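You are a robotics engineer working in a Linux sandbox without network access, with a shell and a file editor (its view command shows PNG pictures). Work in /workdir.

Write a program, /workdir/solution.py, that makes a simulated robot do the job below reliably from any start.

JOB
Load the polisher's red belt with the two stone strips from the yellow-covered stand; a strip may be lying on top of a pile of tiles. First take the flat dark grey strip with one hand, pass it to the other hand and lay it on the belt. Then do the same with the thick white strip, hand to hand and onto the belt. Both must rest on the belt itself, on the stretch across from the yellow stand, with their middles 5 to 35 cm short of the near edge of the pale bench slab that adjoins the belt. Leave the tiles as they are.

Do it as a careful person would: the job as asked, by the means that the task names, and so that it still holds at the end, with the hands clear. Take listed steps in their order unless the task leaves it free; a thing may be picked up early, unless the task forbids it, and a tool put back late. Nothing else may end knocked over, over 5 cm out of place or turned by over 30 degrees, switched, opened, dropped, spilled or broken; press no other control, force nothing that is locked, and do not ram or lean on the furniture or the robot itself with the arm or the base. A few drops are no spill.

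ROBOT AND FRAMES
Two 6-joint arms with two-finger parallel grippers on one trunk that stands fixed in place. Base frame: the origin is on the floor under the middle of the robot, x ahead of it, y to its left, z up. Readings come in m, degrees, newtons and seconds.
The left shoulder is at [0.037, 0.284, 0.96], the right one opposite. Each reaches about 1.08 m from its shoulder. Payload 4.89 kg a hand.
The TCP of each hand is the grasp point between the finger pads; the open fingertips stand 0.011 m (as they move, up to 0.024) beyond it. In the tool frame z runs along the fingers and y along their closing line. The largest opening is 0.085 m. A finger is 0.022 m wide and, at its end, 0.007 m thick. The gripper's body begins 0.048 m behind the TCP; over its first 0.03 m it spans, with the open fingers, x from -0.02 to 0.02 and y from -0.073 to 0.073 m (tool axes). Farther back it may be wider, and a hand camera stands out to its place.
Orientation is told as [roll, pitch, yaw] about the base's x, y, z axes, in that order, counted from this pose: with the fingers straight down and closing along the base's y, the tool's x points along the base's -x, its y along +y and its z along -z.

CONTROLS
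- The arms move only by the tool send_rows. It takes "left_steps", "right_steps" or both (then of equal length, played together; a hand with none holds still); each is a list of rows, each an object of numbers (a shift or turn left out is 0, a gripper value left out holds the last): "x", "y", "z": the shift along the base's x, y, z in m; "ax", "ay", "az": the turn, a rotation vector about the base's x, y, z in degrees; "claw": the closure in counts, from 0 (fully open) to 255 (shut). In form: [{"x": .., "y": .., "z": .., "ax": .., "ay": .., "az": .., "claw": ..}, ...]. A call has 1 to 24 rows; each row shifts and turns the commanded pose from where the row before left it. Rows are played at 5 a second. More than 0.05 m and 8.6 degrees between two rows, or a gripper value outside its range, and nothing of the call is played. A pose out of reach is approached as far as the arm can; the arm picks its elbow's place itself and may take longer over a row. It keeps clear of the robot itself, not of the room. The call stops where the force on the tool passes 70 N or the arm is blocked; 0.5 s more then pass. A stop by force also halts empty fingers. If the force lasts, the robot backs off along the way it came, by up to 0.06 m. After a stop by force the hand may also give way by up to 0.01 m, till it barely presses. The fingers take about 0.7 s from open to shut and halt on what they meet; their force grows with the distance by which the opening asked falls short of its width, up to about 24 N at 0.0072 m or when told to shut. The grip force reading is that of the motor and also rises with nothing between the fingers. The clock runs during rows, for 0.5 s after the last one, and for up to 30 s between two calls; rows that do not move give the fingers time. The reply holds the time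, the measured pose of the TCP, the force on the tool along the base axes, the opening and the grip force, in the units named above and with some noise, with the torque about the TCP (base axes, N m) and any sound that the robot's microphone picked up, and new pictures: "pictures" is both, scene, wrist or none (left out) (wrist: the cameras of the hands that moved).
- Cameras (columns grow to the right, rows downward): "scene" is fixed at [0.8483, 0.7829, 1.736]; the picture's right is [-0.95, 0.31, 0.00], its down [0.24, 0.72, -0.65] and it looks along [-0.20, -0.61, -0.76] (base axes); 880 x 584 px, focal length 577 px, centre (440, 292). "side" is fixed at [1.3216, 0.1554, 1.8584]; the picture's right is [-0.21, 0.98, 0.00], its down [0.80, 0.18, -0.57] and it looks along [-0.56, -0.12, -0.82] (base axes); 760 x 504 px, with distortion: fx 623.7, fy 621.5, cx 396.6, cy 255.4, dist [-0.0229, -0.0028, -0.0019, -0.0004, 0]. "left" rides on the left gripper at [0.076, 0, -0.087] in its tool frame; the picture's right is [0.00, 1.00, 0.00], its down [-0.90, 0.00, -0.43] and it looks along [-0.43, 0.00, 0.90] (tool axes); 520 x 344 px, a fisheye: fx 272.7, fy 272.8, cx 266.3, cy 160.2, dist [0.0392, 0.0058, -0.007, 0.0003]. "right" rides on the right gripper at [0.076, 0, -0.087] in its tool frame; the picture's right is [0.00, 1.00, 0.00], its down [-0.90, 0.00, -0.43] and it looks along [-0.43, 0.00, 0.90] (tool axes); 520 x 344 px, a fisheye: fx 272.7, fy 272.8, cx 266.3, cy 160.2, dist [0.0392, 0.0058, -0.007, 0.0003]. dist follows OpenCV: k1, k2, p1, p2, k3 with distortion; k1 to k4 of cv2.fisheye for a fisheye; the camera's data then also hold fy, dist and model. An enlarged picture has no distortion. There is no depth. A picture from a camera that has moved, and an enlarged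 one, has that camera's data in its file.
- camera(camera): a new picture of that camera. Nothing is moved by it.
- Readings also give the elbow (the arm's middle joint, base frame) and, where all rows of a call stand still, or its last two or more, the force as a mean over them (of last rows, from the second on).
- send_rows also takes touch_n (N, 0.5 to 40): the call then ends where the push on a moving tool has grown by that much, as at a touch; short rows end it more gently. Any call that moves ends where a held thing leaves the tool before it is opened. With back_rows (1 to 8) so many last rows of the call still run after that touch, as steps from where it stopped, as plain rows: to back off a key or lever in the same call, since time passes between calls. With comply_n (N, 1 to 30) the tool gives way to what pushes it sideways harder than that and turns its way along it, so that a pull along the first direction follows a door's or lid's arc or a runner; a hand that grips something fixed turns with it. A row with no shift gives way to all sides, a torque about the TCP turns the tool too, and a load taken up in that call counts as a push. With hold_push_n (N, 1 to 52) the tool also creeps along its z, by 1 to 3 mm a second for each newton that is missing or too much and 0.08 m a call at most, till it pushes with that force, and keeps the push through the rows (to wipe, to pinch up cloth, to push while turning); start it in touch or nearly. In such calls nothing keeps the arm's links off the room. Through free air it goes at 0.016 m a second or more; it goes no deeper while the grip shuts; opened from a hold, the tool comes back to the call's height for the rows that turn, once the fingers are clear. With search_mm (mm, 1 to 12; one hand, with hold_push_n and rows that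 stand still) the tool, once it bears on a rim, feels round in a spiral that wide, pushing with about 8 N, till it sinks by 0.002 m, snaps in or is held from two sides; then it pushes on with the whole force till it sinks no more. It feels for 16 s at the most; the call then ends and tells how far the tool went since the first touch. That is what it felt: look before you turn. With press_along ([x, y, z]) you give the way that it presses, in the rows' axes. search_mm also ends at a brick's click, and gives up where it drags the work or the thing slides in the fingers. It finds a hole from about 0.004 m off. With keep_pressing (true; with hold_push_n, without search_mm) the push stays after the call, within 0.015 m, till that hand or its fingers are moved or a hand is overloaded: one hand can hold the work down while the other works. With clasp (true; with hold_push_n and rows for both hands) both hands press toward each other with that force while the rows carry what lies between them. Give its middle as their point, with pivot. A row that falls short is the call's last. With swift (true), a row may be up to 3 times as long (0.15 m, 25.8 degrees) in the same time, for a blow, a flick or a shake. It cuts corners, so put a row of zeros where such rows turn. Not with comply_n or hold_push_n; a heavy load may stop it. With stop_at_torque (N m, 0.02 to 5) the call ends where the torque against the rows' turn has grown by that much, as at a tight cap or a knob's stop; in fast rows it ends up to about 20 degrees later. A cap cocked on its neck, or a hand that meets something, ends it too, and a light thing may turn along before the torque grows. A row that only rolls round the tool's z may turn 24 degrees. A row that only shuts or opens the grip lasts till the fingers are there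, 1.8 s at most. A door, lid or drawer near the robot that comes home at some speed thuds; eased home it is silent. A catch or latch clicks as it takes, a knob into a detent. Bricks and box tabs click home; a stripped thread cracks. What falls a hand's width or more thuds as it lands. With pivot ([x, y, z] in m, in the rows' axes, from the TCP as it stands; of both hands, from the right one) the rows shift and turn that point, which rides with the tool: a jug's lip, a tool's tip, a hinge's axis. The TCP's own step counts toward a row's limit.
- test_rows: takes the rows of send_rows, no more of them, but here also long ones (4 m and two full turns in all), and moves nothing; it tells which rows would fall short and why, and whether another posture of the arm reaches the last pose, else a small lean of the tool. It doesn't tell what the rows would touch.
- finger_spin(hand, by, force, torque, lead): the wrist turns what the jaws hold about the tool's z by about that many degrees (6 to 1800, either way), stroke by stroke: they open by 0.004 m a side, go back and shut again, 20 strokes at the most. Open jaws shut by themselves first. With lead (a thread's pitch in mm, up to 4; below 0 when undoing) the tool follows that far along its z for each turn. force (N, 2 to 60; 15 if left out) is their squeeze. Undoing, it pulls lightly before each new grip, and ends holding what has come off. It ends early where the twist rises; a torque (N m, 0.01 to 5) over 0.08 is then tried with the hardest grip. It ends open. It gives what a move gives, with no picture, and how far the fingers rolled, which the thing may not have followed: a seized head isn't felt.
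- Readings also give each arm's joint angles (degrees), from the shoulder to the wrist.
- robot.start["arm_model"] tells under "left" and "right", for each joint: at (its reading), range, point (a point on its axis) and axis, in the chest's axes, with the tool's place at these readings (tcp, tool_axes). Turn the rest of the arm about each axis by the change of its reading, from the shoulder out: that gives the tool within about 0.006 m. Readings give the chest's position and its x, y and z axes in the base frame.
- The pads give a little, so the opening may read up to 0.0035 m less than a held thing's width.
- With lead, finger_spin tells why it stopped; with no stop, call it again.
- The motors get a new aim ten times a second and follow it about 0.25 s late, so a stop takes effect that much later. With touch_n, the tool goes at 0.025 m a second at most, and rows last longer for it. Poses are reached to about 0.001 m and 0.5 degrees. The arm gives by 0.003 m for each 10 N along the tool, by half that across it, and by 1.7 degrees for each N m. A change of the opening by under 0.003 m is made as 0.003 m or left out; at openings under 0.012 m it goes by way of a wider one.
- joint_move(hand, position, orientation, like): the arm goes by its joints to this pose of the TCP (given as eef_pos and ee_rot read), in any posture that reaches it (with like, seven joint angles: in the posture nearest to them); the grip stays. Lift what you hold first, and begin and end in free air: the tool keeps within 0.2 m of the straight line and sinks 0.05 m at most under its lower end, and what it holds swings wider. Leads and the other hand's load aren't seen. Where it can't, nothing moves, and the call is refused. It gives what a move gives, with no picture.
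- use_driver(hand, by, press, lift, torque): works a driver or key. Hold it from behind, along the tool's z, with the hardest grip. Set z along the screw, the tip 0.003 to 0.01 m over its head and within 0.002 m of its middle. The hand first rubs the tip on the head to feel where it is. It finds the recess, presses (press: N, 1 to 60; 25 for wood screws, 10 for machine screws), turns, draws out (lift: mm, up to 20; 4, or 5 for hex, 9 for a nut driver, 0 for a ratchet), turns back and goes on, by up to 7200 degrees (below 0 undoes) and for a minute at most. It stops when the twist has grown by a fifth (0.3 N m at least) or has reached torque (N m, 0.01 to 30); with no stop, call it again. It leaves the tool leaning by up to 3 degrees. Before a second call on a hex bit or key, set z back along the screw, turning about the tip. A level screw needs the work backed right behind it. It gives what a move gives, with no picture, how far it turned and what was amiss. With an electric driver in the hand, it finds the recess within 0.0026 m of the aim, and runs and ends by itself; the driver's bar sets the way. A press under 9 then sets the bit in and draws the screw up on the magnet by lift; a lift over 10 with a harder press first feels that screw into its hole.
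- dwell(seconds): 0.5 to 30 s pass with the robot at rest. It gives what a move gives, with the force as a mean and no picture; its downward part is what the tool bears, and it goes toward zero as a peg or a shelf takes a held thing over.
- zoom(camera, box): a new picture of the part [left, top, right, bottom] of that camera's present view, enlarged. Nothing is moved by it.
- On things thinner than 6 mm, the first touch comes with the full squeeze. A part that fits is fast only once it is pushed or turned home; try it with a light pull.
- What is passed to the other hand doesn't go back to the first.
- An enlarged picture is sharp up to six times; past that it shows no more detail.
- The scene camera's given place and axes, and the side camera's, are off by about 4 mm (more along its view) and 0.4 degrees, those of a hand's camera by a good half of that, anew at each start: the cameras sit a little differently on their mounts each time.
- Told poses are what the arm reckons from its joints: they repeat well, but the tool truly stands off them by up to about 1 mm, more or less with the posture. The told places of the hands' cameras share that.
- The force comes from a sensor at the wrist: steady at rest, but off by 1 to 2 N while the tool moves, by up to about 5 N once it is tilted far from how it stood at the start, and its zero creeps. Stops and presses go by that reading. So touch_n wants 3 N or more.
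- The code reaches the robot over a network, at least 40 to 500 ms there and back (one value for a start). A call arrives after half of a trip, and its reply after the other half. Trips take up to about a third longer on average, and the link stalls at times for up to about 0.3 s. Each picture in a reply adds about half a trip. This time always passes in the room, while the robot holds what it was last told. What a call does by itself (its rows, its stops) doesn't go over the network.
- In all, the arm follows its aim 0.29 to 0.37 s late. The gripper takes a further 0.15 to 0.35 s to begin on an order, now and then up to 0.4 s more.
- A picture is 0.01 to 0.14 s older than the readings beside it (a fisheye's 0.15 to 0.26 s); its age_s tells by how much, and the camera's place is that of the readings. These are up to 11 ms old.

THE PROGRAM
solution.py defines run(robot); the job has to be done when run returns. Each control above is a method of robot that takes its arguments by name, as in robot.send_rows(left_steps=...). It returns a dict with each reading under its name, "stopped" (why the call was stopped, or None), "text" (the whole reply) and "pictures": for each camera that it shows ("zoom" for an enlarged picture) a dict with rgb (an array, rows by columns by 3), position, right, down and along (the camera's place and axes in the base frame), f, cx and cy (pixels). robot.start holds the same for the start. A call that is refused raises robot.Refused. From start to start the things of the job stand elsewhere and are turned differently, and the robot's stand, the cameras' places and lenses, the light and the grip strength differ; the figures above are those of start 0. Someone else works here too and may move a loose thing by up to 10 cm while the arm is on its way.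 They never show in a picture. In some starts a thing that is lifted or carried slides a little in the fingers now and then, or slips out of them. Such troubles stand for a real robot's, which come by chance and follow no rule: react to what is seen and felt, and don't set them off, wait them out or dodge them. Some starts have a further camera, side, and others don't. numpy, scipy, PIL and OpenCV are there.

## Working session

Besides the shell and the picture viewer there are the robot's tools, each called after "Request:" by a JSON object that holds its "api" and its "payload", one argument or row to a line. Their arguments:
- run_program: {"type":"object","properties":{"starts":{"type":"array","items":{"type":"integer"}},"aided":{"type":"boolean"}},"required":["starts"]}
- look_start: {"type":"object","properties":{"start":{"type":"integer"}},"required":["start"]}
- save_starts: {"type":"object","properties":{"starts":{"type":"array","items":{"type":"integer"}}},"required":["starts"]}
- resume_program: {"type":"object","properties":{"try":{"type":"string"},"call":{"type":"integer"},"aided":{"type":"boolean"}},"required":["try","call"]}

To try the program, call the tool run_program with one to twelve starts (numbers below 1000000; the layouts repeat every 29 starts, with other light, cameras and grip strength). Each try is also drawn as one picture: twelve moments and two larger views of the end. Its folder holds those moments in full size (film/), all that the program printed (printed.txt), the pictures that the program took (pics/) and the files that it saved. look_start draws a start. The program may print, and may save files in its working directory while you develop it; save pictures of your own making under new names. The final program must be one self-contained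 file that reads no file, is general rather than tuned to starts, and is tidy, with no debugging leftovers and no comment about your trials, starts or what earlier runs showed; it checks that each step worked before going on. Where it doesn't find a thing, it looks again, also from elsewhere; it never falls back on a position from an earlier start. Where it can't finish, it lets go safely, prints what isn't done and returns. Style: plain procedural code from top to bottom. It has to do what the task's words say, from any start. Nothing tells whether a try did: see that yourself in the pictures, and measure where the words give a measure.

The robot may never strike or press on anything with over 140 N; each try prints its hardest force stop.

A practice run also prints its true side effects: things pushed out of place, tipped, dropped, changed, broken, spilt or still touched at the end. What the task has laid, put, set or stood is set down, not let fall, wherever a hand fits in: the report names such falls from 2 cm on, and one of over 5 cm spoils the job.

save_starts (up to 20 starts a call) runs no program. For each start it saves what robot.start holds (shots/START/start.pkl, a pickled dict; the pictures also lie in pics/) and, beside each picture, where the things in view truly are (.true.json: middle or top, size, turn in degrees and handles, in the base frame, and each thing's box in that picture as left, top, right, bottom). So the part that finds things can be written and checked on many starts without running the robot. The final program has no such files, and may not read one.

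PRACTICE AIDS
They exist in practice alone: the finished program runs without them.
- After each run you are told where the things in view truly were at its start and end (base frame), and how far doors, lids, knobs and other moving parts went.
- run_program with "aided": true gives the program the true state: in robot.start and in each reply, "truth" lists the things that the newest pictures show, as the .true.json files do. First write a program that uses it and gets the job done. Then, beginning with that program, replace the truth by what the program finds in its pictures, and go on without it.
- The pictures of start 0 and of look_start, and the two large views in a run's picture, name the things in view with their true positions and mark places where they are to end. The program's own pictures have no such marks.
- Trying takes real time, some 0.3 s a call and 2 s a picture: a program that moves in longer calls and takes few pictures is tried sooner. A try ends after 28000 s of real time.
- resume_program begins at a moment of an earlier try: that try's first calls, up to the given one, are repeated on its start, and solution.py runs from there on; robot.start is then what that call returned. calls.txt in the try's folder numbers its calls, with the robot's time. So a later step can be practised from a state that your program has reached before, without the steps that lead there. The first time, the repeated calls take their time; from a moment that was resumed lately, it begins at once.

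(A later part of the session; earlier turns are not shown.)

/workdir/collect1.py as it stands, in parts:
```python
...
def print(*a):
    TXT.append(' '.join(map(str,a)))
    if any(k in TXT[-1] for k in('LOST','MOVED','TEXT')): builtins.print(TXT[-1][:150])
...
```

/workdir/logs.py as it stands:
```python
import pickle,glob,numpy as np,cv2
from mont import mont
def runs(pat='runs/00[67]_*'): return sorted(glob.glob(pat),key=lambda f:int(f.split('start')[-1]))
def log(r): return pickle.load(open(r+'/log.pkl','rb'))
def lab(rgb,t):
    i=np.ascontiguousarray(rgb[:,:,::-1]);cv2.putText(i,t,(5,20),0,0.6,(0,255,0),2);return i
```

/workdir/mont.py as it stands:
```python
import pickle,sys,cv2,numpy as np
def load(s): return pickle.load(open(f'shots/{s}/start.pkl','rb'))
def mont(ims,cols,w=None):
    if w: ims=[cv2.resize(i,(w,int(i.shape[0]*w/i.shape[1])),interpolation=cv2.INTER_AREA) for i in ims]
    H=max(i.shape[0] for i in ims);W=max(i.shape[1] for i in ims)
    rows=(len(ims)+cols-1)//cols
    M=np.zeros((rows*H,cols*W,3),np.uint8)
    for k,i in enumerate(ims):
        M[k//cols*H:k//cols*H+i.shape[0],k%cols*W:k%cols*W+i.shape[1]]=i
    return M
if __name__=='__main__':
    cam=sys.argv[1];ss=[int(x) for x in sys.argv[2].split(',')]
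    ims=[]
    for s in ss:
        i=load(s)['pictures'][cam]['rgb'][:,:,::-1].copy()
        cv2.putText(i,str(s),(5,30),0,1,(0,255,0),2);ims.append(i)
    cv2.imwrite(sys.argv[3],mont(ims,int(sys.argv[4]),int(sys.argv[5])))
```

View /workdir/v/m1.png

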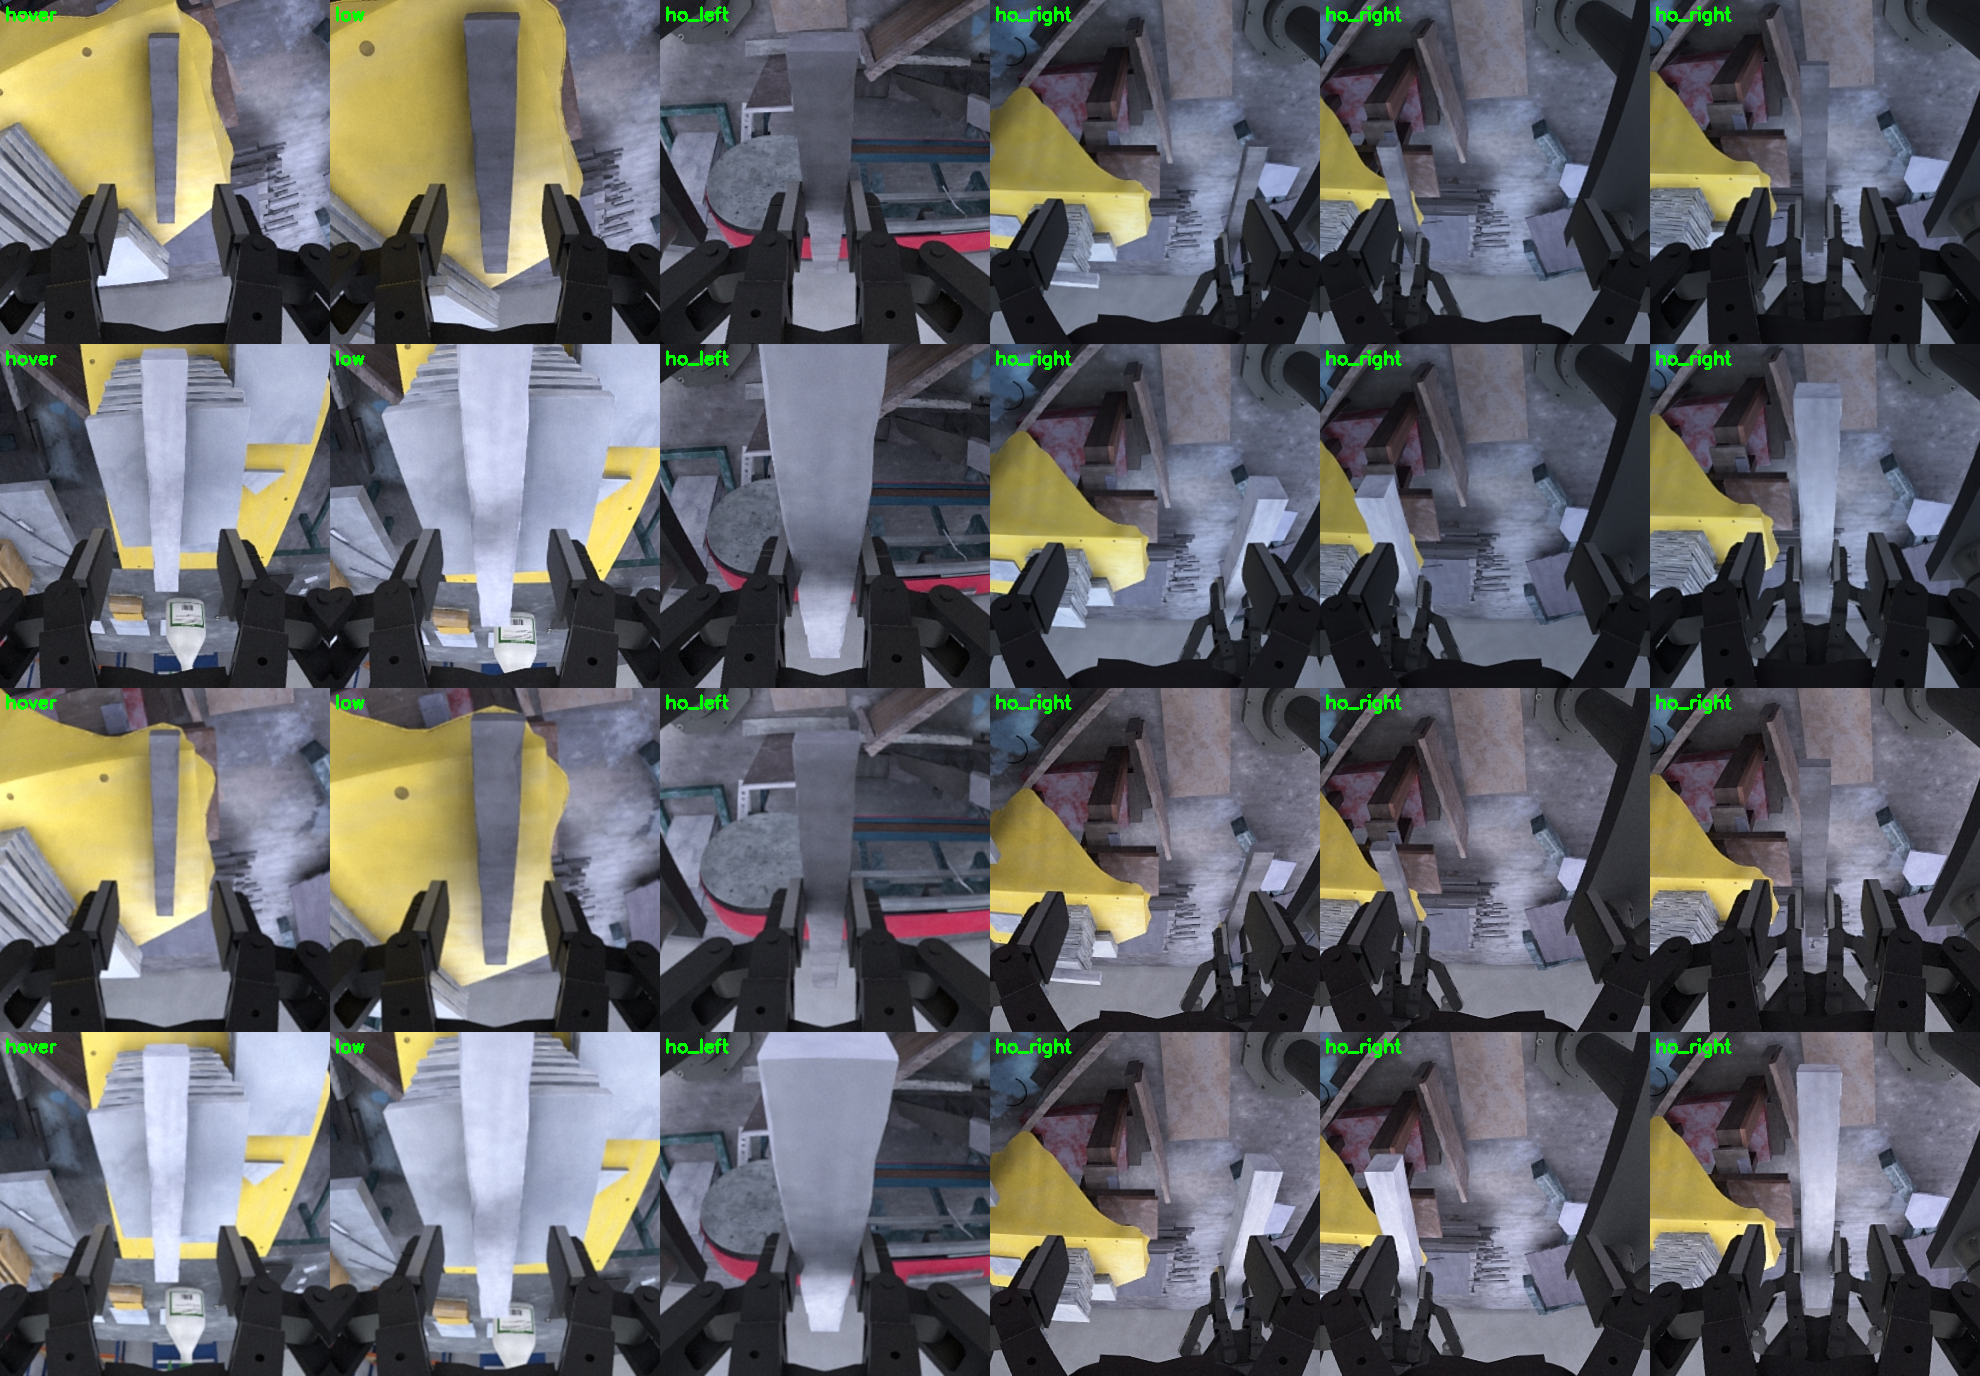

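```bash
mkdir -p /workdir/src; cd /workdir; cat > src/a_head.py <<'E'
"""Load the polisher's belt with the dark and the white stone strip, each passed from hand to hand.

A hand's pose is [x, y, z, yaw, lean]: lean tips the hand back toward its camera.
A strip's pose is [x, y, z, yaw, pitch] of its middle. Metres and degrees throughout.
"""
import itertools

import cv2
import numpy as np
from scipy import ndimage
from scipy.spatial.transform import Rotation

# Size is length, width, thickness. A strip stands out in one colour channel, darker or brighter.
DARK = {"name": "dark grey strip", "size": (0.201, 0.020, 0.012), "channel": 0, "sign": -1,
        "grip_offsets": (0.03, 0.045, 0.06, 0.08), "lane": -1}
WHITE = {"name": "white strip", "size": (0.239, 0.026, 0.030), "channel": 2, "sign": 1,
         "grip_offsets": (0.03, 0.04), "lane": 1}

UP = np.array([0.0, 0.0, 1.0])
FULL_OPENING = 0.085
FINGER_WIDTH = 0.022
SIDE = {"left": 1, "right": -1}

latest = {}


class Unfinished(Exception):
    """A step cannot be completed."""


# ---------------------------------------------------------------- geometry

def heading(yaw):
    return np.array([np.cos(np.radians(yaw)), np.sin(np.radians(yaw)), 0.0])


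def wrap(angle, period=360.0):
    return (angle + period / 2) % period - period / 2


def strip_axes(poses):
    """Length, width and thickness directions of strip poses, as the columns of matrices."""
    poses = np.asarray(poses, float)
    angles = np.stack([-poses[..., 4], poses[..., 3]], -1)
    return Rotation.from_euler("yz", angles, degrees=True).as_matrix()


def tool_axes(pose):
    return strip_axes(pose) @ np.diag([-1.0, 1.0, -1.0])


def read_pose(readings, hand):
    """Place and axes of a tool as the readings tell them."""
    turn = Rotation.from_euler("xyz", readings[hand + "_ee_rot"], degrees=True).as_matrix()
    return np.array(readings[hand + "_eef_pos"], float), turn @ np.diag([-1.0, 1.0, -1.0])


def box_points(low, high, spacing):
    sides = [np.linspace(a, b, int(np.ceil((b - a) / spacing)) + 1) for a, b in zip(low, high)]
    return np.stack(np.meshgrid(*sides), -1).reshape(-1, 3)


def strip_points(strip, pose):
    half = np.array(strip["size"]) / 2
    return pose[:3] + box_points(-half, half, 0.01) @ strip_axes(pose).T


def finger_reach(opening):
    """How far the fingertips stand beyond the TCP; they swing forward as they shut."""
    return np.interp(opening, [0.02, 0.032, 0.045, 0.065, 0.085], [0.024, 0.023, 0.0215, 0.0175, 0.011])


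def tip_drop(opening, lean):
    """How far the lowest corner of a fingertip lies under the TCP."""
    lean = np.radians(abs(lean))
    return finger_reach(opening) * np.cos(lean) + FINGER_WIDTH / 2 * np.sin(lean)


def finger_points(opening, spacing):
    """Points that fill the fingers and the palm, in tool axes."""
    pad, tip = opening / 2, finger_reach(opening)
    finger = np.vstack([box_points((-0.011, pad, tip - 0.038), (0.011, pad + 0.013, tip), spacing),
                        box_points((-0.018, pad, tip - 0.062), (0.018, pad + 0.033, tip - 0.038), spacing)])
    palm = box_points((-0.02, -0.068, -0.09), (0.02, 0.068, -0.045), spacing)
    return np.vstack([finger, finger * [1, -1, 1], palm])


def hand_points(opening):
    """Points on the whole hand with its camera and wrist, in tool axes."""
    wrist = [0.04 * heading(a) - z * UP for a in range(0, 360, 20) for z in np.arange(0.09, 0.31, 0.012)]
    camera = box_points((0.04, -0.018, -0.12), (0.1, 0.018, -0.075), 0.012)
    plug = box_points((-0.056, -0.018, -0.12), (-0.04, 0.018, -0.075), 0.012)
    return np.vstack([finger_points(opening, 0.012), wrist, camera, plug])


E
cat > src/b_see.py <<'E'
# ---------------------------------------------------------------- pictures

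def project(view, points):
    """Pixels of points in the base frame; far outside the picture if the camera can't see them."""
    rays = np.asarray(points, np.float32) - view["position"].astype(np.float32)
    x, y, z = (rays @ np.asarray(view[axis], np.float32) for axis in ("right", "down", "along"))
    k = [float(value) for value in view.get("dist", np.zeros(5))]
    if view.get("model") == "fisheye":
        radius = np.hypot(x, y) + 1e-9
        angle = np.arctan2(radius, z)
        a2 = angle * angle
        scale = angle * (1 + a2 * (k[0] + a2 * (k[1] + a2 * (k[2] + a2 * k[3])))) / radius
        x, y, ahead = x * scale, y * scale, angle < 1.35
    else:
        x, y = x / np.maximum(z, 0.01), y / np.maximum(z, 0.01)
        r2 = x * x + y * y
        scale, ahead = 1 + r2 * (k[0] + r2 * (k[1] + r2 * k[4])), (z > 0.01) & (r2 < 2)
        x, y = (x * scale + 2 * k[2] * x * y + k[3] * (r2 + 2 * x * x),
                y * scale + 2 * k[3] * x * y + k[2] * (r2 + 2 * y * y))
    columns = np.where(ahead, view["f"] * x + view["cx"], -1000)
    rows = np.where(ahead, view.get("fy", view["f"]) * y + view["cy"], -1000)
    return columns.astype(np.float32), rows.astype(np.float32)


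def sample(view, layer, points):
    """Values of one of a view's layers at a table of points; NaN where they aren't seen."""
    return cv2.remap(view[layer], *project(view, points), cv2.INTER_LINEAR, borderValue=(np.nan,) * 4)


def make_view(picture, readings):
    """A picture with its layers: log colour, yellow and red, all blanked where fingers are in the way."""
    view = dict(picture, position=np.asarray(picture["position"], float))
    rgb = cv2.GaussianBlur(np.asarray(picture["rgb"], np.float32), (0, 0), 0.8)
    hidden = np.zeros(rgb.shape[:2], np.uint8)
    for hand in SIDE:
        place, axes = read_pose(readings, hand)
        points = place + finger_points(readings[hand + "_opening"], 0.004) @ axes.T
        radii = 0.002 * view["f"] / np.linalg.norm(points - view["position"], axis=1)
        for column, row, radius in zip(*project(view, points), radii):
            cv2.circle(hidden, (int(column), int(row)), int(radius + 1), 1, -1)
    hue, saturation, value = cv2.split(cv2.cvtColor(rgb, cv2.COLOR_RGB2HSV))
    view["yellow"] = ((hue > 40) & (hue < 80) & (saturation > 0.16) & (value > 90)).astype(np.float32)
    view["red"] = ((abs(wrap(hue - 345)) < 18) & (saturation > 0.45) & (value > 60)).astype(np.float32)
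    view["colour"] = np.log(rgb + 12)
    for layer in ("yellow", "red", "colour"):
        view[layer][hidden > 0] = np.nan
    return view


def plane(centre, yaw, half_length, half_width, cell):
    """A level grid of points: rows run across the heading, columns along it."""
    along = np.arange(-half_length, half_length + cell / 2, cell)
    across = np.arange(-half_width, half_width + cell / 2, cell)
    return centre + along[None, :, None] * heading(yaw) + across[:, None, None] * heading(yaw + 90)


def mean_seen(layers, least=1):
    """Mean over the first axis of what is seen; NaN where fewer than `least` values are."""
    layers = np.asarray(layers)
    count = np.isfinite(layers).sum(0)
    return np.where(count >= least, np.nansum(layers, 0) / np.maximum(count, 1), np.nan).astype(np.float32)


# ---------------------------------------------------------------- finding a strip

def outline_contrast(view, strip, poses, gap):
    """Colour step across the silhouette of a strip in each pose, at points along its sides and ends."""
    half = np.array(strip["size"]) / 2
    rim = [(a * half[0], s * half[1], 0, s) for s in (-1, 1) for a in np.linspace(-0.95, 0.95, 20)]
    rim += [(s * half[0], a * half[1], s, 0) for s in (-1, 1) for a in np.linspace(-0.6, 0.6, 5)]
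    spot, outward = np.hsplit(np.array(rim), 2)
    axes = strip_axes(poses)
    eye = np.einsum("ni,nij->nj", view["position"] - poses[:, :3], axes)
    face_shows = ((eye[:, None, :2] - spot) * outward).sum(-1) > 0
    height = np.where(face_shows, -half[2], half[2])
    level = axes[:, :, :2].transpose(0, 2, 1)
    points = poses[:, None, :3] + spot @ level + height[..., None] * axes[:, None, :, 2]
    sight = points - view["position"]
    normal = np.cross(sight, np.cross(axes[:, None, :, 2], outward @ level))
    normal *= (gap / view["f"] * np.linalg.norm(sight, axis=-1) / np.linalg.norm(normal, axis=-1))[..., None]
    return sample(view, "colour", points - normal) - sample(view, "colour", points + normal)


def outline_score(views, strip, poses, gap=1.5):
    """0 to 1 for each pose: how much of the strip's outline shows as an edge in the pictures."""
    total, weight = 0.0, 0.0
    for view in views:
        step = outline_contrast(view, strip, poses, gap)
        size = np.sqrt((step ** 2).mean(-1))
        seen = np.isfinite(size)
        total = total + np.nansum(size / (size + 0.12), 1)
        weight = weight + 0.7 * seen.sum(1) + 0.3 * seen.shape[1]
    return total / weight


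def refine(views, strip, pose, free):
    """Climb to the best fitting pose. `free` switches along, across, up, yaw and pitch on or off."""
    pattern = np.array(list(itertools.product(*[(0, -1, 1) if f else (0,) for f in free])), float)
    pose = np.array(pose, float)
    for step, gap in ((0.004, 3.5), (0.002, 2.5), (0.001, 1.5), (0.0005, 1.5)):
        for _ in range(6):
            shifts = pattern[:, :3] @ strip_axes(pose).T * step
            poses = pose + np.hstack([shifts, pattern[:, 3:] * step * 500])
            scores = outline_score(views, strip, poses, gap)
            best = int(np.argmax(scores))
            pose = poses[best]
            if best == 0:
                break
    return pose, float(scores[best])


def ridge_candidates(views, strip, centre, radius, levels, count):
    """Poses at which the pictures, overlaid at the height of the strip's top, show a bar of its size."""
    length, width, thickness = strip["size"]
    cell = 0.003
    flank, run, past = (int(round(d / cell)) for d in (width / 2 + 0.006, length - 0.012, length / 2 + 0.008))
    found = []
    for level in levels:
        grid = plane(np.array([*centre[:2], level + thickness]), 0, radius + length / 2, radius + length / 2, cell)
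        layers = [strip["sign"] * sample(view, "colour", grid)[..., strip["channel"]] for view in views]
        overlay = mean_seen(layers)
        layers = [layer - np.nan_to_num(mean_seen((layer - overlay).ravel())) for layer in layers]
        overlay = cv2.blur(mean_seen(layers, least=(len(views) + 1) // 2), (1, 1))
        middle = (len(grid) - 1) / 2
        for yaw in range(0, 180, 3):
            turn = cv2.getRotationMatrix2D((middle, middle), yaw, 1)
            image = cv2.warpAffine(overlay, turn, overlay.shape, borderValue=np.nan)
            inner = np.minimum(np.roll(image, flank - 3, 0), np.roll(image, 3 - flank, 0))
            ridge = inner - np.maximum(np.roll(image, flank, 0), np.roll(image, -flank, 0))
            ridge = np.nan_to_num(ridge / (abs(ridge) + 0.1))
            response = cv2.blur(ridge, (run | 1, 1))
            _, strength, _, (column, row) = cv2.minMaxLoc(response)
            place = centre + cell * ((column - middle) * heading(yaw) + (row - middle) * heading(yaw + 90))
            found.append((strength, np.array([*place[:2], level + thickness / 2, yaw, 0])))
    chosen = []
    for strength, pose in sorted(found, key=lambda entry: -entry[0]):
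        if all(np.linalg.norm(pose[:3] - other[:3]) > 0.012 or abs(wrap(pose[3] - other[3], 180)) > 8 for _, other in chosen):
            chosen.append((strength, pose))
        if len(chosen) == count:
            break
    return chosen


E
cat > build.sh <<'E'
cat src/[a-z]_*.py > ${1:-lib.py}
E
sh build.sh; cat > t1.py <<'E'
from logs import *
import lib,time
from lib import *
np.set_printoptions(precision=3,suppress=True,linewidth=200)
def tpose(t): return np.array([*t['centre'],t['yaw'],0.])
def err(p,t):
    d=(p[:3]-t[:3])@strip_axes(t)*1000
    return '%5.1f %5.1f %5.1f %5.1f'%(*d,wrap(p[3]-t[3],180))
if __name__=='__main__':
  for r in runs():
    L=log(r);S=[e for e in L if e['tag']=='survey']
    T={t['name']:t for e in S for t in e['truth']}
    t0=time.time();views=[make_view(e['pics']['left'],e['read']) for e in S];t1=time.time()
    c=np.array(T['stone strip']['centre'])+[-0.03,0.03,0]
    for strip,n in((DARK,'broken stone strip'),(WHITE,'stone strip')):
        t2=time.time();C=ridge_candidates(views,strip,c,0.25,np.arange(0.785,1.03,0.008),6);t3=time.time()
        out=[(refine(views,strip,p,(1,1,1,1,0)),s,p) for s,p in C]
        t=tpose(T[n]);print(r[-7:],n[:5],'%.1f %.1f %.1f'%(t1-t0,t3-t2,time.time()-t3),' | '.join('%.2f %.2f %s'%(s,sc,err(p,t)) for (p,sc),s,_ in sorted(out,key=lambda o:-o[0][1])[:1]), '|| others', ['%.2f/%.2f'%(s,sc) for (p,sc),s,_ in out if np.linalg.norm(p[:3]-t[:3])>0.008])
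E
python3 t1.py
```

```text
_start1 broke 0.1 1.1 0.3 0.00 0.36 426.1 -16.4 -32.5 -55.0 || others ['0.00/0.26', '0.00/0.27', '0.00/0.27', '0.00/0.31', '0.00/0.33', '0.00/0.36']
_start1 stone 0.1 1.2 0.3 0.00 0.34 -274.8 -438.1 -171.0  22.8 || others ['0.00/0.23', '0.00/0.32', '0.00/0.31', '0.00/0.29', '0.00/0.30', '0.00/0.34']
_start2 broke 0.1 1.1 0.4 0.00 0.38 -381.4 -68.4  -1.5 -50.8 || others ['0.00/0.20', '0.00/0.30', '0.00/0.33', '0.00/0.32', '0.00/0.38', '0.00/0.37']
_start2 stone 0.1 1.2 0.4 0.00 0.35 -326.6 -375.9 -161.0  -1.2 || others ['0.00/0.25', '0.00/0.28', '0.00/0.34', '0.00/0.35', '0.00/0.30', '0.00/0.33']
_start3 broke 0.1 1.2 0.4 0.00 0.38 -353.8 -156.8 -24.5 -25.8 || others ['0.00/0.21', '0.00/0.27', '0.00/0.29', '0.00/0.32', '0.00/0.33', '0.00/0.38']
_start3 stone 0.1 1.3 0.5 0.00 0.39 -311.7 -372.6 -149.5  -1.8 || others ['0.00/0.25', '0.00/0.29', '0.00/0.32', '0.00/0.35', '0.00/0.39', '0.00/0.38']
_start5 broke 0.1 1.2 0.4 0.00 0.38 382.5 -58.1 -21.5 -59.8 || others ['0.00/0.20', '0.00/0.29', '0.00/0.33', '0.00/0.32', '0.00/0.36', '0.00/0.38']
_start5 stone 0.1 1.3 0.4 0.00 0.37 -331.3 -366.9 -150.0  -2.0 || others ['0.00/0.25', '0.00/0.28', '0.00/0.31', '0.00/0.37', '0.00/0.35', '0.00/0.37']
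_start6 broke 0.1 1.2 0.5 0.00 0.38 -439.8  70.4 -16.5 -64.8 || others ['0.00/0.18', '0.00/0.28', '0.00/0.31', '0.00/0.33', '0.00/0.33', '0.00/0.38']
_start6 stone 0.1 1.3 0.4 0.00 0.37 -271.0 -441.4 -178.5  22.0 || others ['0.00/0.26', '0.00/0.26', '0.00/0.34', '0.00/0.31', '0.00/0.37', '0.00/0.37']
_start7 broke 0.1 1.1 0.4 0.00 0.38 392.2 -129.6 -48.0 -70.0 || others ['0.00/0.29', '0.00/0.29', '0.00/0.33', '0.00/0.33', '0.00/0.33', '0.00/0.38']
_start7 stone 0.1 1.2 0.3 0.00 0.38 -318.3 -387.6 -176.0   2.0 || others ['0.00/0.25', '0.00/0.26', '0.00/0.33', '0.00/0.32', '0.00/0.38', '0.00/0.34']
_start8 broke 0.1 1.2 0.3 0.00 0.37 419.6  39.3 -11.0 -55.5 || others ['0.00/0.19', '0.00/0.28', '0.00/0.34', '0.00/0.34', '0.00/0.34', '0.00/0.37']
_start8 stone 0.1 1.3 0.3 0.00 0.34 -314.4 -410.4 -209.5  10.8 || others ['0.00/0.24', '0.00/0.28', '0.00/0.28', '0.00/0.32', '0.00/0.34', '0.00/0.33']
_start9 broke 0.1 1.2 0.4 0.00 0.37 378.8 -165.5 -12.0 -77.8 || others ['0.00/0.27', '0.00/0.28', '0.00/0.32', '0.00/0.32', '0.00/0.37', '0.00/0.36']
_start9 stone 0.1 1.3 0.4 0.00 0.36 -271.8 -429.4 -172.0  24.8 || others ['0.00/0.23', '0.00/0.33', '0.00/0.33', '0.00/0.32', '0.00/0.36', '0.00/0.36']
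start10 broke 0.1 1.2 0.4 0.00 0.39 -415.2  81.1  -9.0 -69.8 || others ['0.00/0.27', '0.00/0.28', '0.00/0.33', '0.00/0.32', '0.00/0.34', '0.00/0.39']
start10 stone 0.1 1.3 0.4 0.00 0.36 -321.3 -398.4 -183.0   3.0 || others ['0.00/0.23', '0.00/0.32', '0.00/0.32', '0.00/0.31', '0.00/0.36', '0.00/0.33']
start11 broke 0.1 1.2 0.4 0.00 0.40 419.6 -20.0 -20.0 -55.5 || others ['0.00/0.19', '0.00/0.29', '0.00/0.35', '0.00/0.34', '0.00/0.39', '0.00/0.40']
start11 stone 0.1 1.3 0.4 0.00 0.38 -279.2 -436.7 -173.0  19.2 || others ['0.00/0.24', '0.00/0.29', '0.00/0.33', '0.00/0.32', '0.00/0.34', '0.00/0.38']
start12 broke 0.1 1.2 0.4 0.00 0.40 408.2 -14.6 -27.5 -48.2 || others ['0.00/0.26', '0.00/0.27', '0.00/0.32', '0.00/0.32', '0.00/0.37', '0.00/0.40']
start12 stone 0.1 1.3 0.4 0.00 0.33 -337.0 -379.7 -164.0   1.5 || others ['0.00/0.23', '0.00/0.31', '0.00/0.33', '0.00/0.33', '0.00/0.31', '0.00/0.33']
start13 broke 0.1 1.2 0.4 0.00 0.39 473.3 -101.9 -15.0 -65.2 || others ['0.00/0.27', '0.00/0.29', '0.00/0.26', '0.00/0.33', '0.00/0.39', '0.00/0.39']
start13 stone 0.1 1.3 0.3 0.00 0.36 -272.3 -444.5 -181.0  20.5 || others ['0.00/0.23', '0.00/0.32', '0.00/0.33', '0.00/0.33', '0.00/0.35', '0.00/0.36']
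start14 broke 0.1 1.2 0.4 0.00 0.40 -381.5  -8.2 -10.5 -51.0 || others ['0.00/0.20', '0.00/0.28', '0.00/0.33', '0.00/0.33', '0.00/0.34', '0.00/0.40']
start14 stone 0.1 1.3 0.4 0.00 0.38 -273.7 -433.7 -181.5  24.0 || others ['0.00/0.26', '0.00/0.30', '0.00/0.33', '0.00/0.35', '0.00/0.36', '0.00/0.38']
start15 broke 0.1 1.2 0.4 0.00 0.38 372.4 -115.2 -28.5 -68.0 || others ['0.00/0.20', '0.00/0.29', '0.00/0.28', '0.00/0.35', '0.00/0.38', '0.00/0.38']
start15 stone 0.1 1.3 0.3 0.00 0.38 -278.0 -445.9 -182.0  19.2 || others ['0.00/0.24', '0.00/0.29', '0.00/0.34', '0.00/0.37', '0.00/0.36', '0.00/0.38']
start16 broke 0.1 1.2 0.3 0.35 0.42  14.7 194.6 115.5  81.2 || others ['0.36/0.33', '0.36/0.39', '0.35/0.39', '0.35/0.34', '0.35/0.42', '0.35/0.33']
start16 stone 0.1 1.3 0.5 0.46 0.52 -22.5  -6.5 -26.0  -0.2 || others ['0.47/0.52', '0.47/0.52', '0.47/0.42', '0.46/0.52', '0.45/0.49', '0.44/0.33']
start17 broke 0.1 1.2 0.4 0.00 0.37 400.1 -124.4 -23.0 -71.8 || others ['0.00/0.19', '0.00/0.29', '0.00/0.33', '0.00/0.27', '0.00/0.32', '0.00/0.37']
start17 stone 0.1 1.3 0.3 0.00 0.36 -285.8 -432.7 -167.5  25.5 || others ['0.00/0.23', '0.00/0.28', '0.00/0.32', '0.00/0.32', '0.00/0.31', '0.00/0.36']
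start18 broke 0.1 1.2 0.4 0.00 0.40 417.4  11.1 -28.5 -49.0 || others ['0.00/0.19', '0.00/0.28', '0.00/0.32', '0.00/0.33', '0.00/0.38', '0.00/0.40']
start18 stone 0.1 1.3 0.3 0.00 0.35 -315.9 -389.8 -175.5   1.2 || others ['0.00/0.24', '0.00/0.27', '0.00/0.32', '0.00/0.31', '0.00/0.35', '0.00/0.34']
start19 broke 0.1 1.2 0.3 0.00 0.39 392.4 -113.9 -21.5 -67.5 || others ['0.00/0.27', '0.00/0.27', '0.00/0.30', '0.00/0.33', '0.00/0.32', '0.00/0.39']
start19 stone 0.1 1.3 0.3 0.00 0.35 -369.6 -405.4 -188.0   1.5 || others ['0.00/0.23', '0.00/0.26', '0.00/0.35', '0.00/0.31', '0.00/0.34', '0.00/0.33']
```

```bash
cd /workdir; ls -la; ls src; cat src/a_head.py; cat src/b_see.py
```

```text
total 104
drwxr-xr-x  8 agent agent  4096 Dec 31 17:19 .
drwxr-xr-x 22 root  root   4096 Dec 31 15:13 ..
-rw-r--r--  1 agent agent  1359 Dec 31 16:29 base.py
-rw-r--r--  1 agent agent    34 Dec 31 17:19 build.sh
-rw-r--r--  1 agent agent  1945 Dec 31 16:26 cam.py
-rw-r--r--  1 agent agent  1015 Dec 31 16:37 col.py
-rw-r--r--  1 agent agent  7871 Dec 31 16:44 collect1.py
-rw-r--r--  1 agent agent  2078 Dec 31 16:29 kin.py
-rw-r--r--  1 agent agent 11313 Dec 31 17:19 lib.py
-rw-r--r--  1 agent agent   322 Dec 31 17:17 logs.py
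-rw-r--r--  1 agent agent   808 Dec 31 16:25 mont.py
drwxr-xr-x  2 agent agent  4096 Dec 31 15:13 pics
-rw-r--r--  1 agent agent   414 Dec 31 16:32 pm.py
drwxr-xr-x 23 agent agent  4096 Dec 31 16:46 runs
drwxr-xr-x 42 agent agent  4096 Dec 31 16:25 shots
-rw-r--r--  1 agent agent   512 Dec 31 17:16 slides.py
-rw-r--r--  1 agent agent  7871 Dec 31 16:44 solution.py
drwxr-xr-x  2 agent agent  4096 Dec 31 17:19 src
drwxr-xr-x  3 agent agent  4096 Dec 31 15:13 start0
-rw-r--r--  1 agent agent  1110 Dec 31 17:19 t1.py
-rw-r--r--  1 agent agent   557 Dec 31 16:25 tab.py
drwxr-xr-x  2 agent agent  4096 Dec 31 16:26 v
a_head.py
b_see.py
"""Load the polisher's belt with the dark and the white stone strip, each passed from hand to hand.

A hand's pose is [x, y, z, yaw, lean]: lean tips the hand back toward its camera.
A strip's pose is [x, y, z, yaw, pitch] of its middle. Metres and degrees throughout.
"""
import itertools

import cv2
import numpy as np
from scipy import ndimage
from scipy.spatial.transform import Rotation

# Size is length, width, thickness. A strip stands out in one colour channel, darker or brighter.
DARK = {"name": "dark grey strip", "size": (0.201, 0.020, 0.012), "channel": 0, "sign": -1,
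        "grip_offsets": (0.03, 0.045, 0.06, 0.08), "lane": -1}
WHITE = {"name": "white strip", "size": (0.239, 0.026, 0.030), "channel": 2, "sign": 1,
         "grip_offsets": (0.03, 0.04), "lane": 1}

UP = np.array([0.0, 0.0, 1.0])
FULL_OPENING = 0.085
FINGER_WIDTH = 0.022
SIDE = {"left": 1, "right": -1}

latest = {}


class Unfinished(Exception):
    """A step cannot be completed."""


# ---------------------------------------------------------------- geometry

def heading(yaw):
    return np.array([np.cos(np.radians(yaw)), np.sin(np.radians(yaw)), 0.0])


def wrap(angle, period=360.0):
    return (angle + period / 2) % period - period / 2


def strip_axes(poses):
    """Length, width and thickness directions of strip poses, as the columns of matrices."""
    poses = np.asarray(poses, float)
    angles = np.stack([-poses[..., 4], poses[..., 3]], -1)
    return Rotation.from_euler("yz", angles, degrees=True).as_matrix()


def tool_axes(pose):
    return strip_axes(pose) @ np.diag([-1.0, 1.0, -1.0])


def read_pose(readings, hand):
    """Place and axes of a tool as the readings tell them."""
    turn = Rotation.from_euler("xyz", readings[hand + "_ee_rot"], degrees=True).as_matrix()
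    return np.array(readings[hand + "_eef_pos"], float), turn @ np.diag([-1.0, 1.0, -1.0])


def box_points(low, high, spacing):
    sides = [np.linspace(a, b, int(np.ceil((b - a) / spacing)) + 1) for a, b in zip(low, high)]
    return np.stack(np.meshgrid(*sides), -1).reshape(-1, 3)


def strip_points(strip, pose):
    half = np.array(strip["size"]) / 2
    return pose[:3] + box_points(-half, half, 0.01) @ strip_axes(pose).T


def finger_reach(opening):
    """How far the fingertips stand beyond the TCP; they swing forward as they shut."""
    return np.interp(opening, [0.02, 0.032, 0.045, 0.065, 0.085], [0.024, 0.023, 0.0215, 0.0175, 0.011])


def tip_drop(opening, lean):
    """How far the lowest corner of a fingertip lies under the TCP."""
    lean = np.radians(abs(lean))
    return finger_reach(opening) * np.cos(lean) + FINGER_WIDTH / 2 * np.sin(lean)


def finger_points(opening, spacing):
    """Points that fill the fingers and the palm, in tool axes."""
    pad, tip = opening / 2, finger_reach(opening)
    finger = np.vstack([box_points((-0.011, pad, tip - 0.038), (0.011, pad + 0.013, tip), spacing),
                        box_points((-0.018, pad, tip - 0.062), (0.018, pad + 0.033, tip - 0.038), spacing)])
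    palm = box_points((-0.02, -0.068, -0.09), (0.02, 0.068, -0.045), spacing)
    return np.vstack([finger, finger * [1, -1, 1], palm])


def hand_points(opening):
    """Points on the whole hand with its camera and wrist, in tool axes."""
    wrist = [0.04 * heading(a) - z * UP for a in range(0, 360, 20) for z in np.arange(0.09, 0.31, 0.012)]
    camera = box_points((0.04, -0.018, -0.12), (0.1, 0.018, -0.075), 0.012)
    plug = box_points((-0.056, -0.018, -0.12), (-0.04, 0.018, -0.075), 0.012)
    return np.vstack([finger_points(opening, 0.012), wrist, camera, plug])


# ---------------------------------------------------------------- pictures

def project(view, points):
    """Pixels of points in the base frame; far outside the picture if the camera can't see them."""
    rays = np.asarray(points, np.float32) - view["position"].astype(np.float32)
    x, y, z = (rays @ np.asarray(view[axis], np.float32) for axis in ("right", "down", "along"))
    k = [float(value) for value in view.get("dist", np.zeros(5))]
    if view.get("model") == "fisheye":
        radius = np.hypot(x, y) + 1e-9
        angle = np.arctan2(radius, z)
        a2 = angle * angle
        scale = angle * (1 + a2 * (k[0] + a2 * (k[1] + a2 * (k[2] + a2 * k[3])))) / radius
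        x, y, ahead = x * scale, y * scale, angle < 1.35
    else:
        x, y = x / np.maximum(z, 0.01), y / np.maximum(z, 0.01)
        r2 = x * x + y * y
        scale, ahead = 1 + r2 * (k[0] + r2 * (k[1] + r2 * k[4])), (z > 0.01) & (r2 < 2)
        x, y = (x * scale + 2 * k[2] * x * y + k[3] * (r2 + 2 * x * x),
                y * scale + 2 * k[3] * x * y + k[2] * (r2 + 2 * y * y))
    columns = np.where(ahead, view["f"] * x + view["cx"], -1000)
    rows = np.where(ahead, view.get("fy", view["f"]) * y + view["cy"], -1000)
    return columns.astype(np.float32), rows.astype(np.float32)


def sample(view, layer, points):
    """Values of one of a view's layers at a table of points; NaN where they aren't seen."""
    return cv2.remap(view[layer], *project(view, points), cv2.INTER_LINEAR, borderValue=(np.nan,) * 4)


def make_view(picture, readings):
    """A picture with its layers: log colour, yellow and red, all blanked where fingers are in the way."""
    view = dict(picture, position=np.asarray(picture["position"], float))
    rgb = cv2.GaussianBlur(np.asarray(picture["rgb"], np.float32), (0, 0), 0.8)
    hidden = np.zeros(rgb.shape[:2], np.uint8)
    for hand in SIDE:
        place, axes = read_pose(readings, hand)
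        points = place + finger_points(readings[hand + "_opening"], 0.004) @ axes.T
        radii = 0.002 * view["f"] / np.linalg.norm(points - view["position"], axis=1)
        for column, row, radius in zip(*project(view, points), radii):
            cv2.circle(hidden, (int(column), int(row)), int(radius + 1), 1, -1)
    hue, saturation, value = cv2.split(cv2.cvtColor(rgb, cv2.COLOR_RGB2HSV))
    view["yellow"] = ((hue > 40) & (hue < 80) & (saturation > 0.16) & (value > 90)).astype(np.float32)
    view["red"] = ((abs(wrap(hue - 345)) < 18) & (saturation > 0.45) & (value > 60)).astype(np.float32)
    view["colour"] = np.log(rgb + 12)
    for layer in ("yellow", "red", "colour"):
        view[layer][hidden > 0] = np.nan
    return view


def plane(centre, yaw, half_length, half_width, cell):
    """A level grid of points: rows run across the heading, columns along it."""
    along = np.arange(-half_length, half_length + cell / 2, cell)
    across = np.arange(-half_width, half_width + cell / 2, cell)
    return centre + along[None, :, None] * heading(yaw) + across[:, None, None] * heading(yaw + 90)


def mean_seen(layers, least=1):
    """Mean over the first axis of what is seen; NaN where fewer than `least` values are."""
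    layers = np.asarray(layers)
    count = np.isfinite(layers).sum(0)
    return np.where(count >= least, np.nansum(layers, 0) / np.maximum(count, 1), np.nan).astype(np.float32)


# ---------------------------------------------------------------- finding a strip

def outline_contrast(view, strip, poses, gap):
    """Colour step across the silhouette of a strip in each pose, at points along its sides and ends."""
    half = np.array(strip["size"]) / 2
    rim = [(a * half[0], s * half[1], 0, s) for s in (-1, 1) for a in np.linspace(-0.95, 0.95, 20)]
    rim += [(s * half[0], a * half[1], s, 0) for s in (-1, 1) for a in np.linspace(-0.6, 0.6, 5)]
    spot, outward = np.hsplit(np.array(rim), 2)
    axes = strip_axes(poses)
    eye = np.einsum("ni,nij->nj", view["position"] - poses[:, :3], axes)
    face_shows = ((eye[:, None, :2] - spot) * outward).sum(-1) > 0
    height = np.where(face_shows, -half[2], half[2])
    level = axes[:, :, :2].transpose(0, 2, 1)
    points = poses[:, None, :3] + spot @ level + height[..., None] * axes[:, None, :, 2]
    sight = points - view["position"]
    normal = np.cross(sight, np.cross(axes[:, None, :, 2], outward @ level))
    normal *= (gap / view["f"] * np.linalg.norm(sight, axis=-1) / np.linalg.norm(normal, axis=-1))[..., None]
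    return sample(view, "colour", points - normal) - sample(view, "colour", points + normal)


def outline_score(views, strip, poses, gap=1.5):
    """0 to 1 for each pose: how much of the strip's outline shows as an edge in the pictures."""
    total, weight = 0.0, 0.0
    for view in views:
        step = outline_contrast(view, strip, poses, gap)
        size = np.sqrt((step ** 2).mean(-1))
        seen = np.isfinite(size)
        total = total + np.nansum(size / (size + 0.12), 1)
        weight = weight + 0.7 * seen.sum(1) + 0.3 * seen.shape[1]
    return total / weight


def refine(views, strip, pose, free):
    """Climb to the best fitting pose. `free` switches along, across, up, yaw and pitch on or off."""
    pattern = np.array(list(itertools.product(*[(0, -1, 1) if f else (0,) for f in free])), float)
    pose = np.array(pose, float)
    for step, gap in ((0.004, 3.5), (0.002, 2.5), (0.001, 1.5), (0.0005, 1.5)):
        for _ in range(6):
            shifts = pattern[:, :3] @ strip_axes(pose).T * step
            poses = pose + np.hstack([shifts, pattern[:, 3:] * step * 500])
            scores = outline_score(views, strip, poses, gap)
            best = int(np.argmax(scores))
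            pose = poses[best]
            if best == 0:
                break
    return pose, float(scores[best])


def ridge_candidates(views, strip, centre, radius, levels, count):
    """Poses at which the pictures, overlaid at the height of the strip's top, show a bar of its size."""
    length, width, thickness = strip["size"]
    cell = 0.003
    flank, run, past = (int(round(d / cell)) for d in (width / 2 + 0.006, length - 0.012, length / 2 + 0.008))
    found = []
    for level in levels:
        grid = plane(np.array([*centre[:2], level + thickness]), 0, radius + length / 2, radius + length / 2, cell)
        layers = [strip["sign"] * sample(view, "colour", grid)[..., strip["channel"]] for view in views]
        overlay = mean_seen(layers)
        layers = [layer - np.nan_to_num(mean_seen((layer - overlay).ravel())) for layer in layers]
        overlay = cv2.blur(mean_seen(layers, least=(len(views) + 1) // 2), (1, 1))
        middle = (len(grid) - 1) / 2
        for yaw in range(0, 180, 3):
            turn = cv2.getRotationMatrix2D((middle, middle), yaw, 1)
            image = cv2.warpAffine(overlay, turn, overlay.shape, borderValue=np.nan)
            inner = np.minimum(np.roll(image, flank - 3, 0), np.roll(image, 3 - flank, 0))
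            ridge = inner - np.maximum(np.roll(image, flank, 0), np.roll(image, -flank, 0))
            ridge = np.nan_to_num(ridge / (abs(ridge) + 0.1))
            response = cv2.blur(ridge, (run | 1, 1))
            _, strength, _, (column, row) = cv2.minMaxLoc(response)
            place = centre + cell * ((column - middle) * heading(yaw) + (row - middle) * heading(yaw + 90))
            found.append((strength, np.array([*place[:2], level + thickness / 2, yaw, 0])))
    chosen = []
    for strength, pose in sorted(found, key=lambda entry: -entry[0]):
        if all(np.linalg.norm(pose[:3] - other[:3]) > 0.012 or abs(wrap(pose[3] - other[3], 180)) > 8 for _, other in chosen):
            chosen.append((strength, pose))
        if len(chosen) == count:
            break
    return chosen
```

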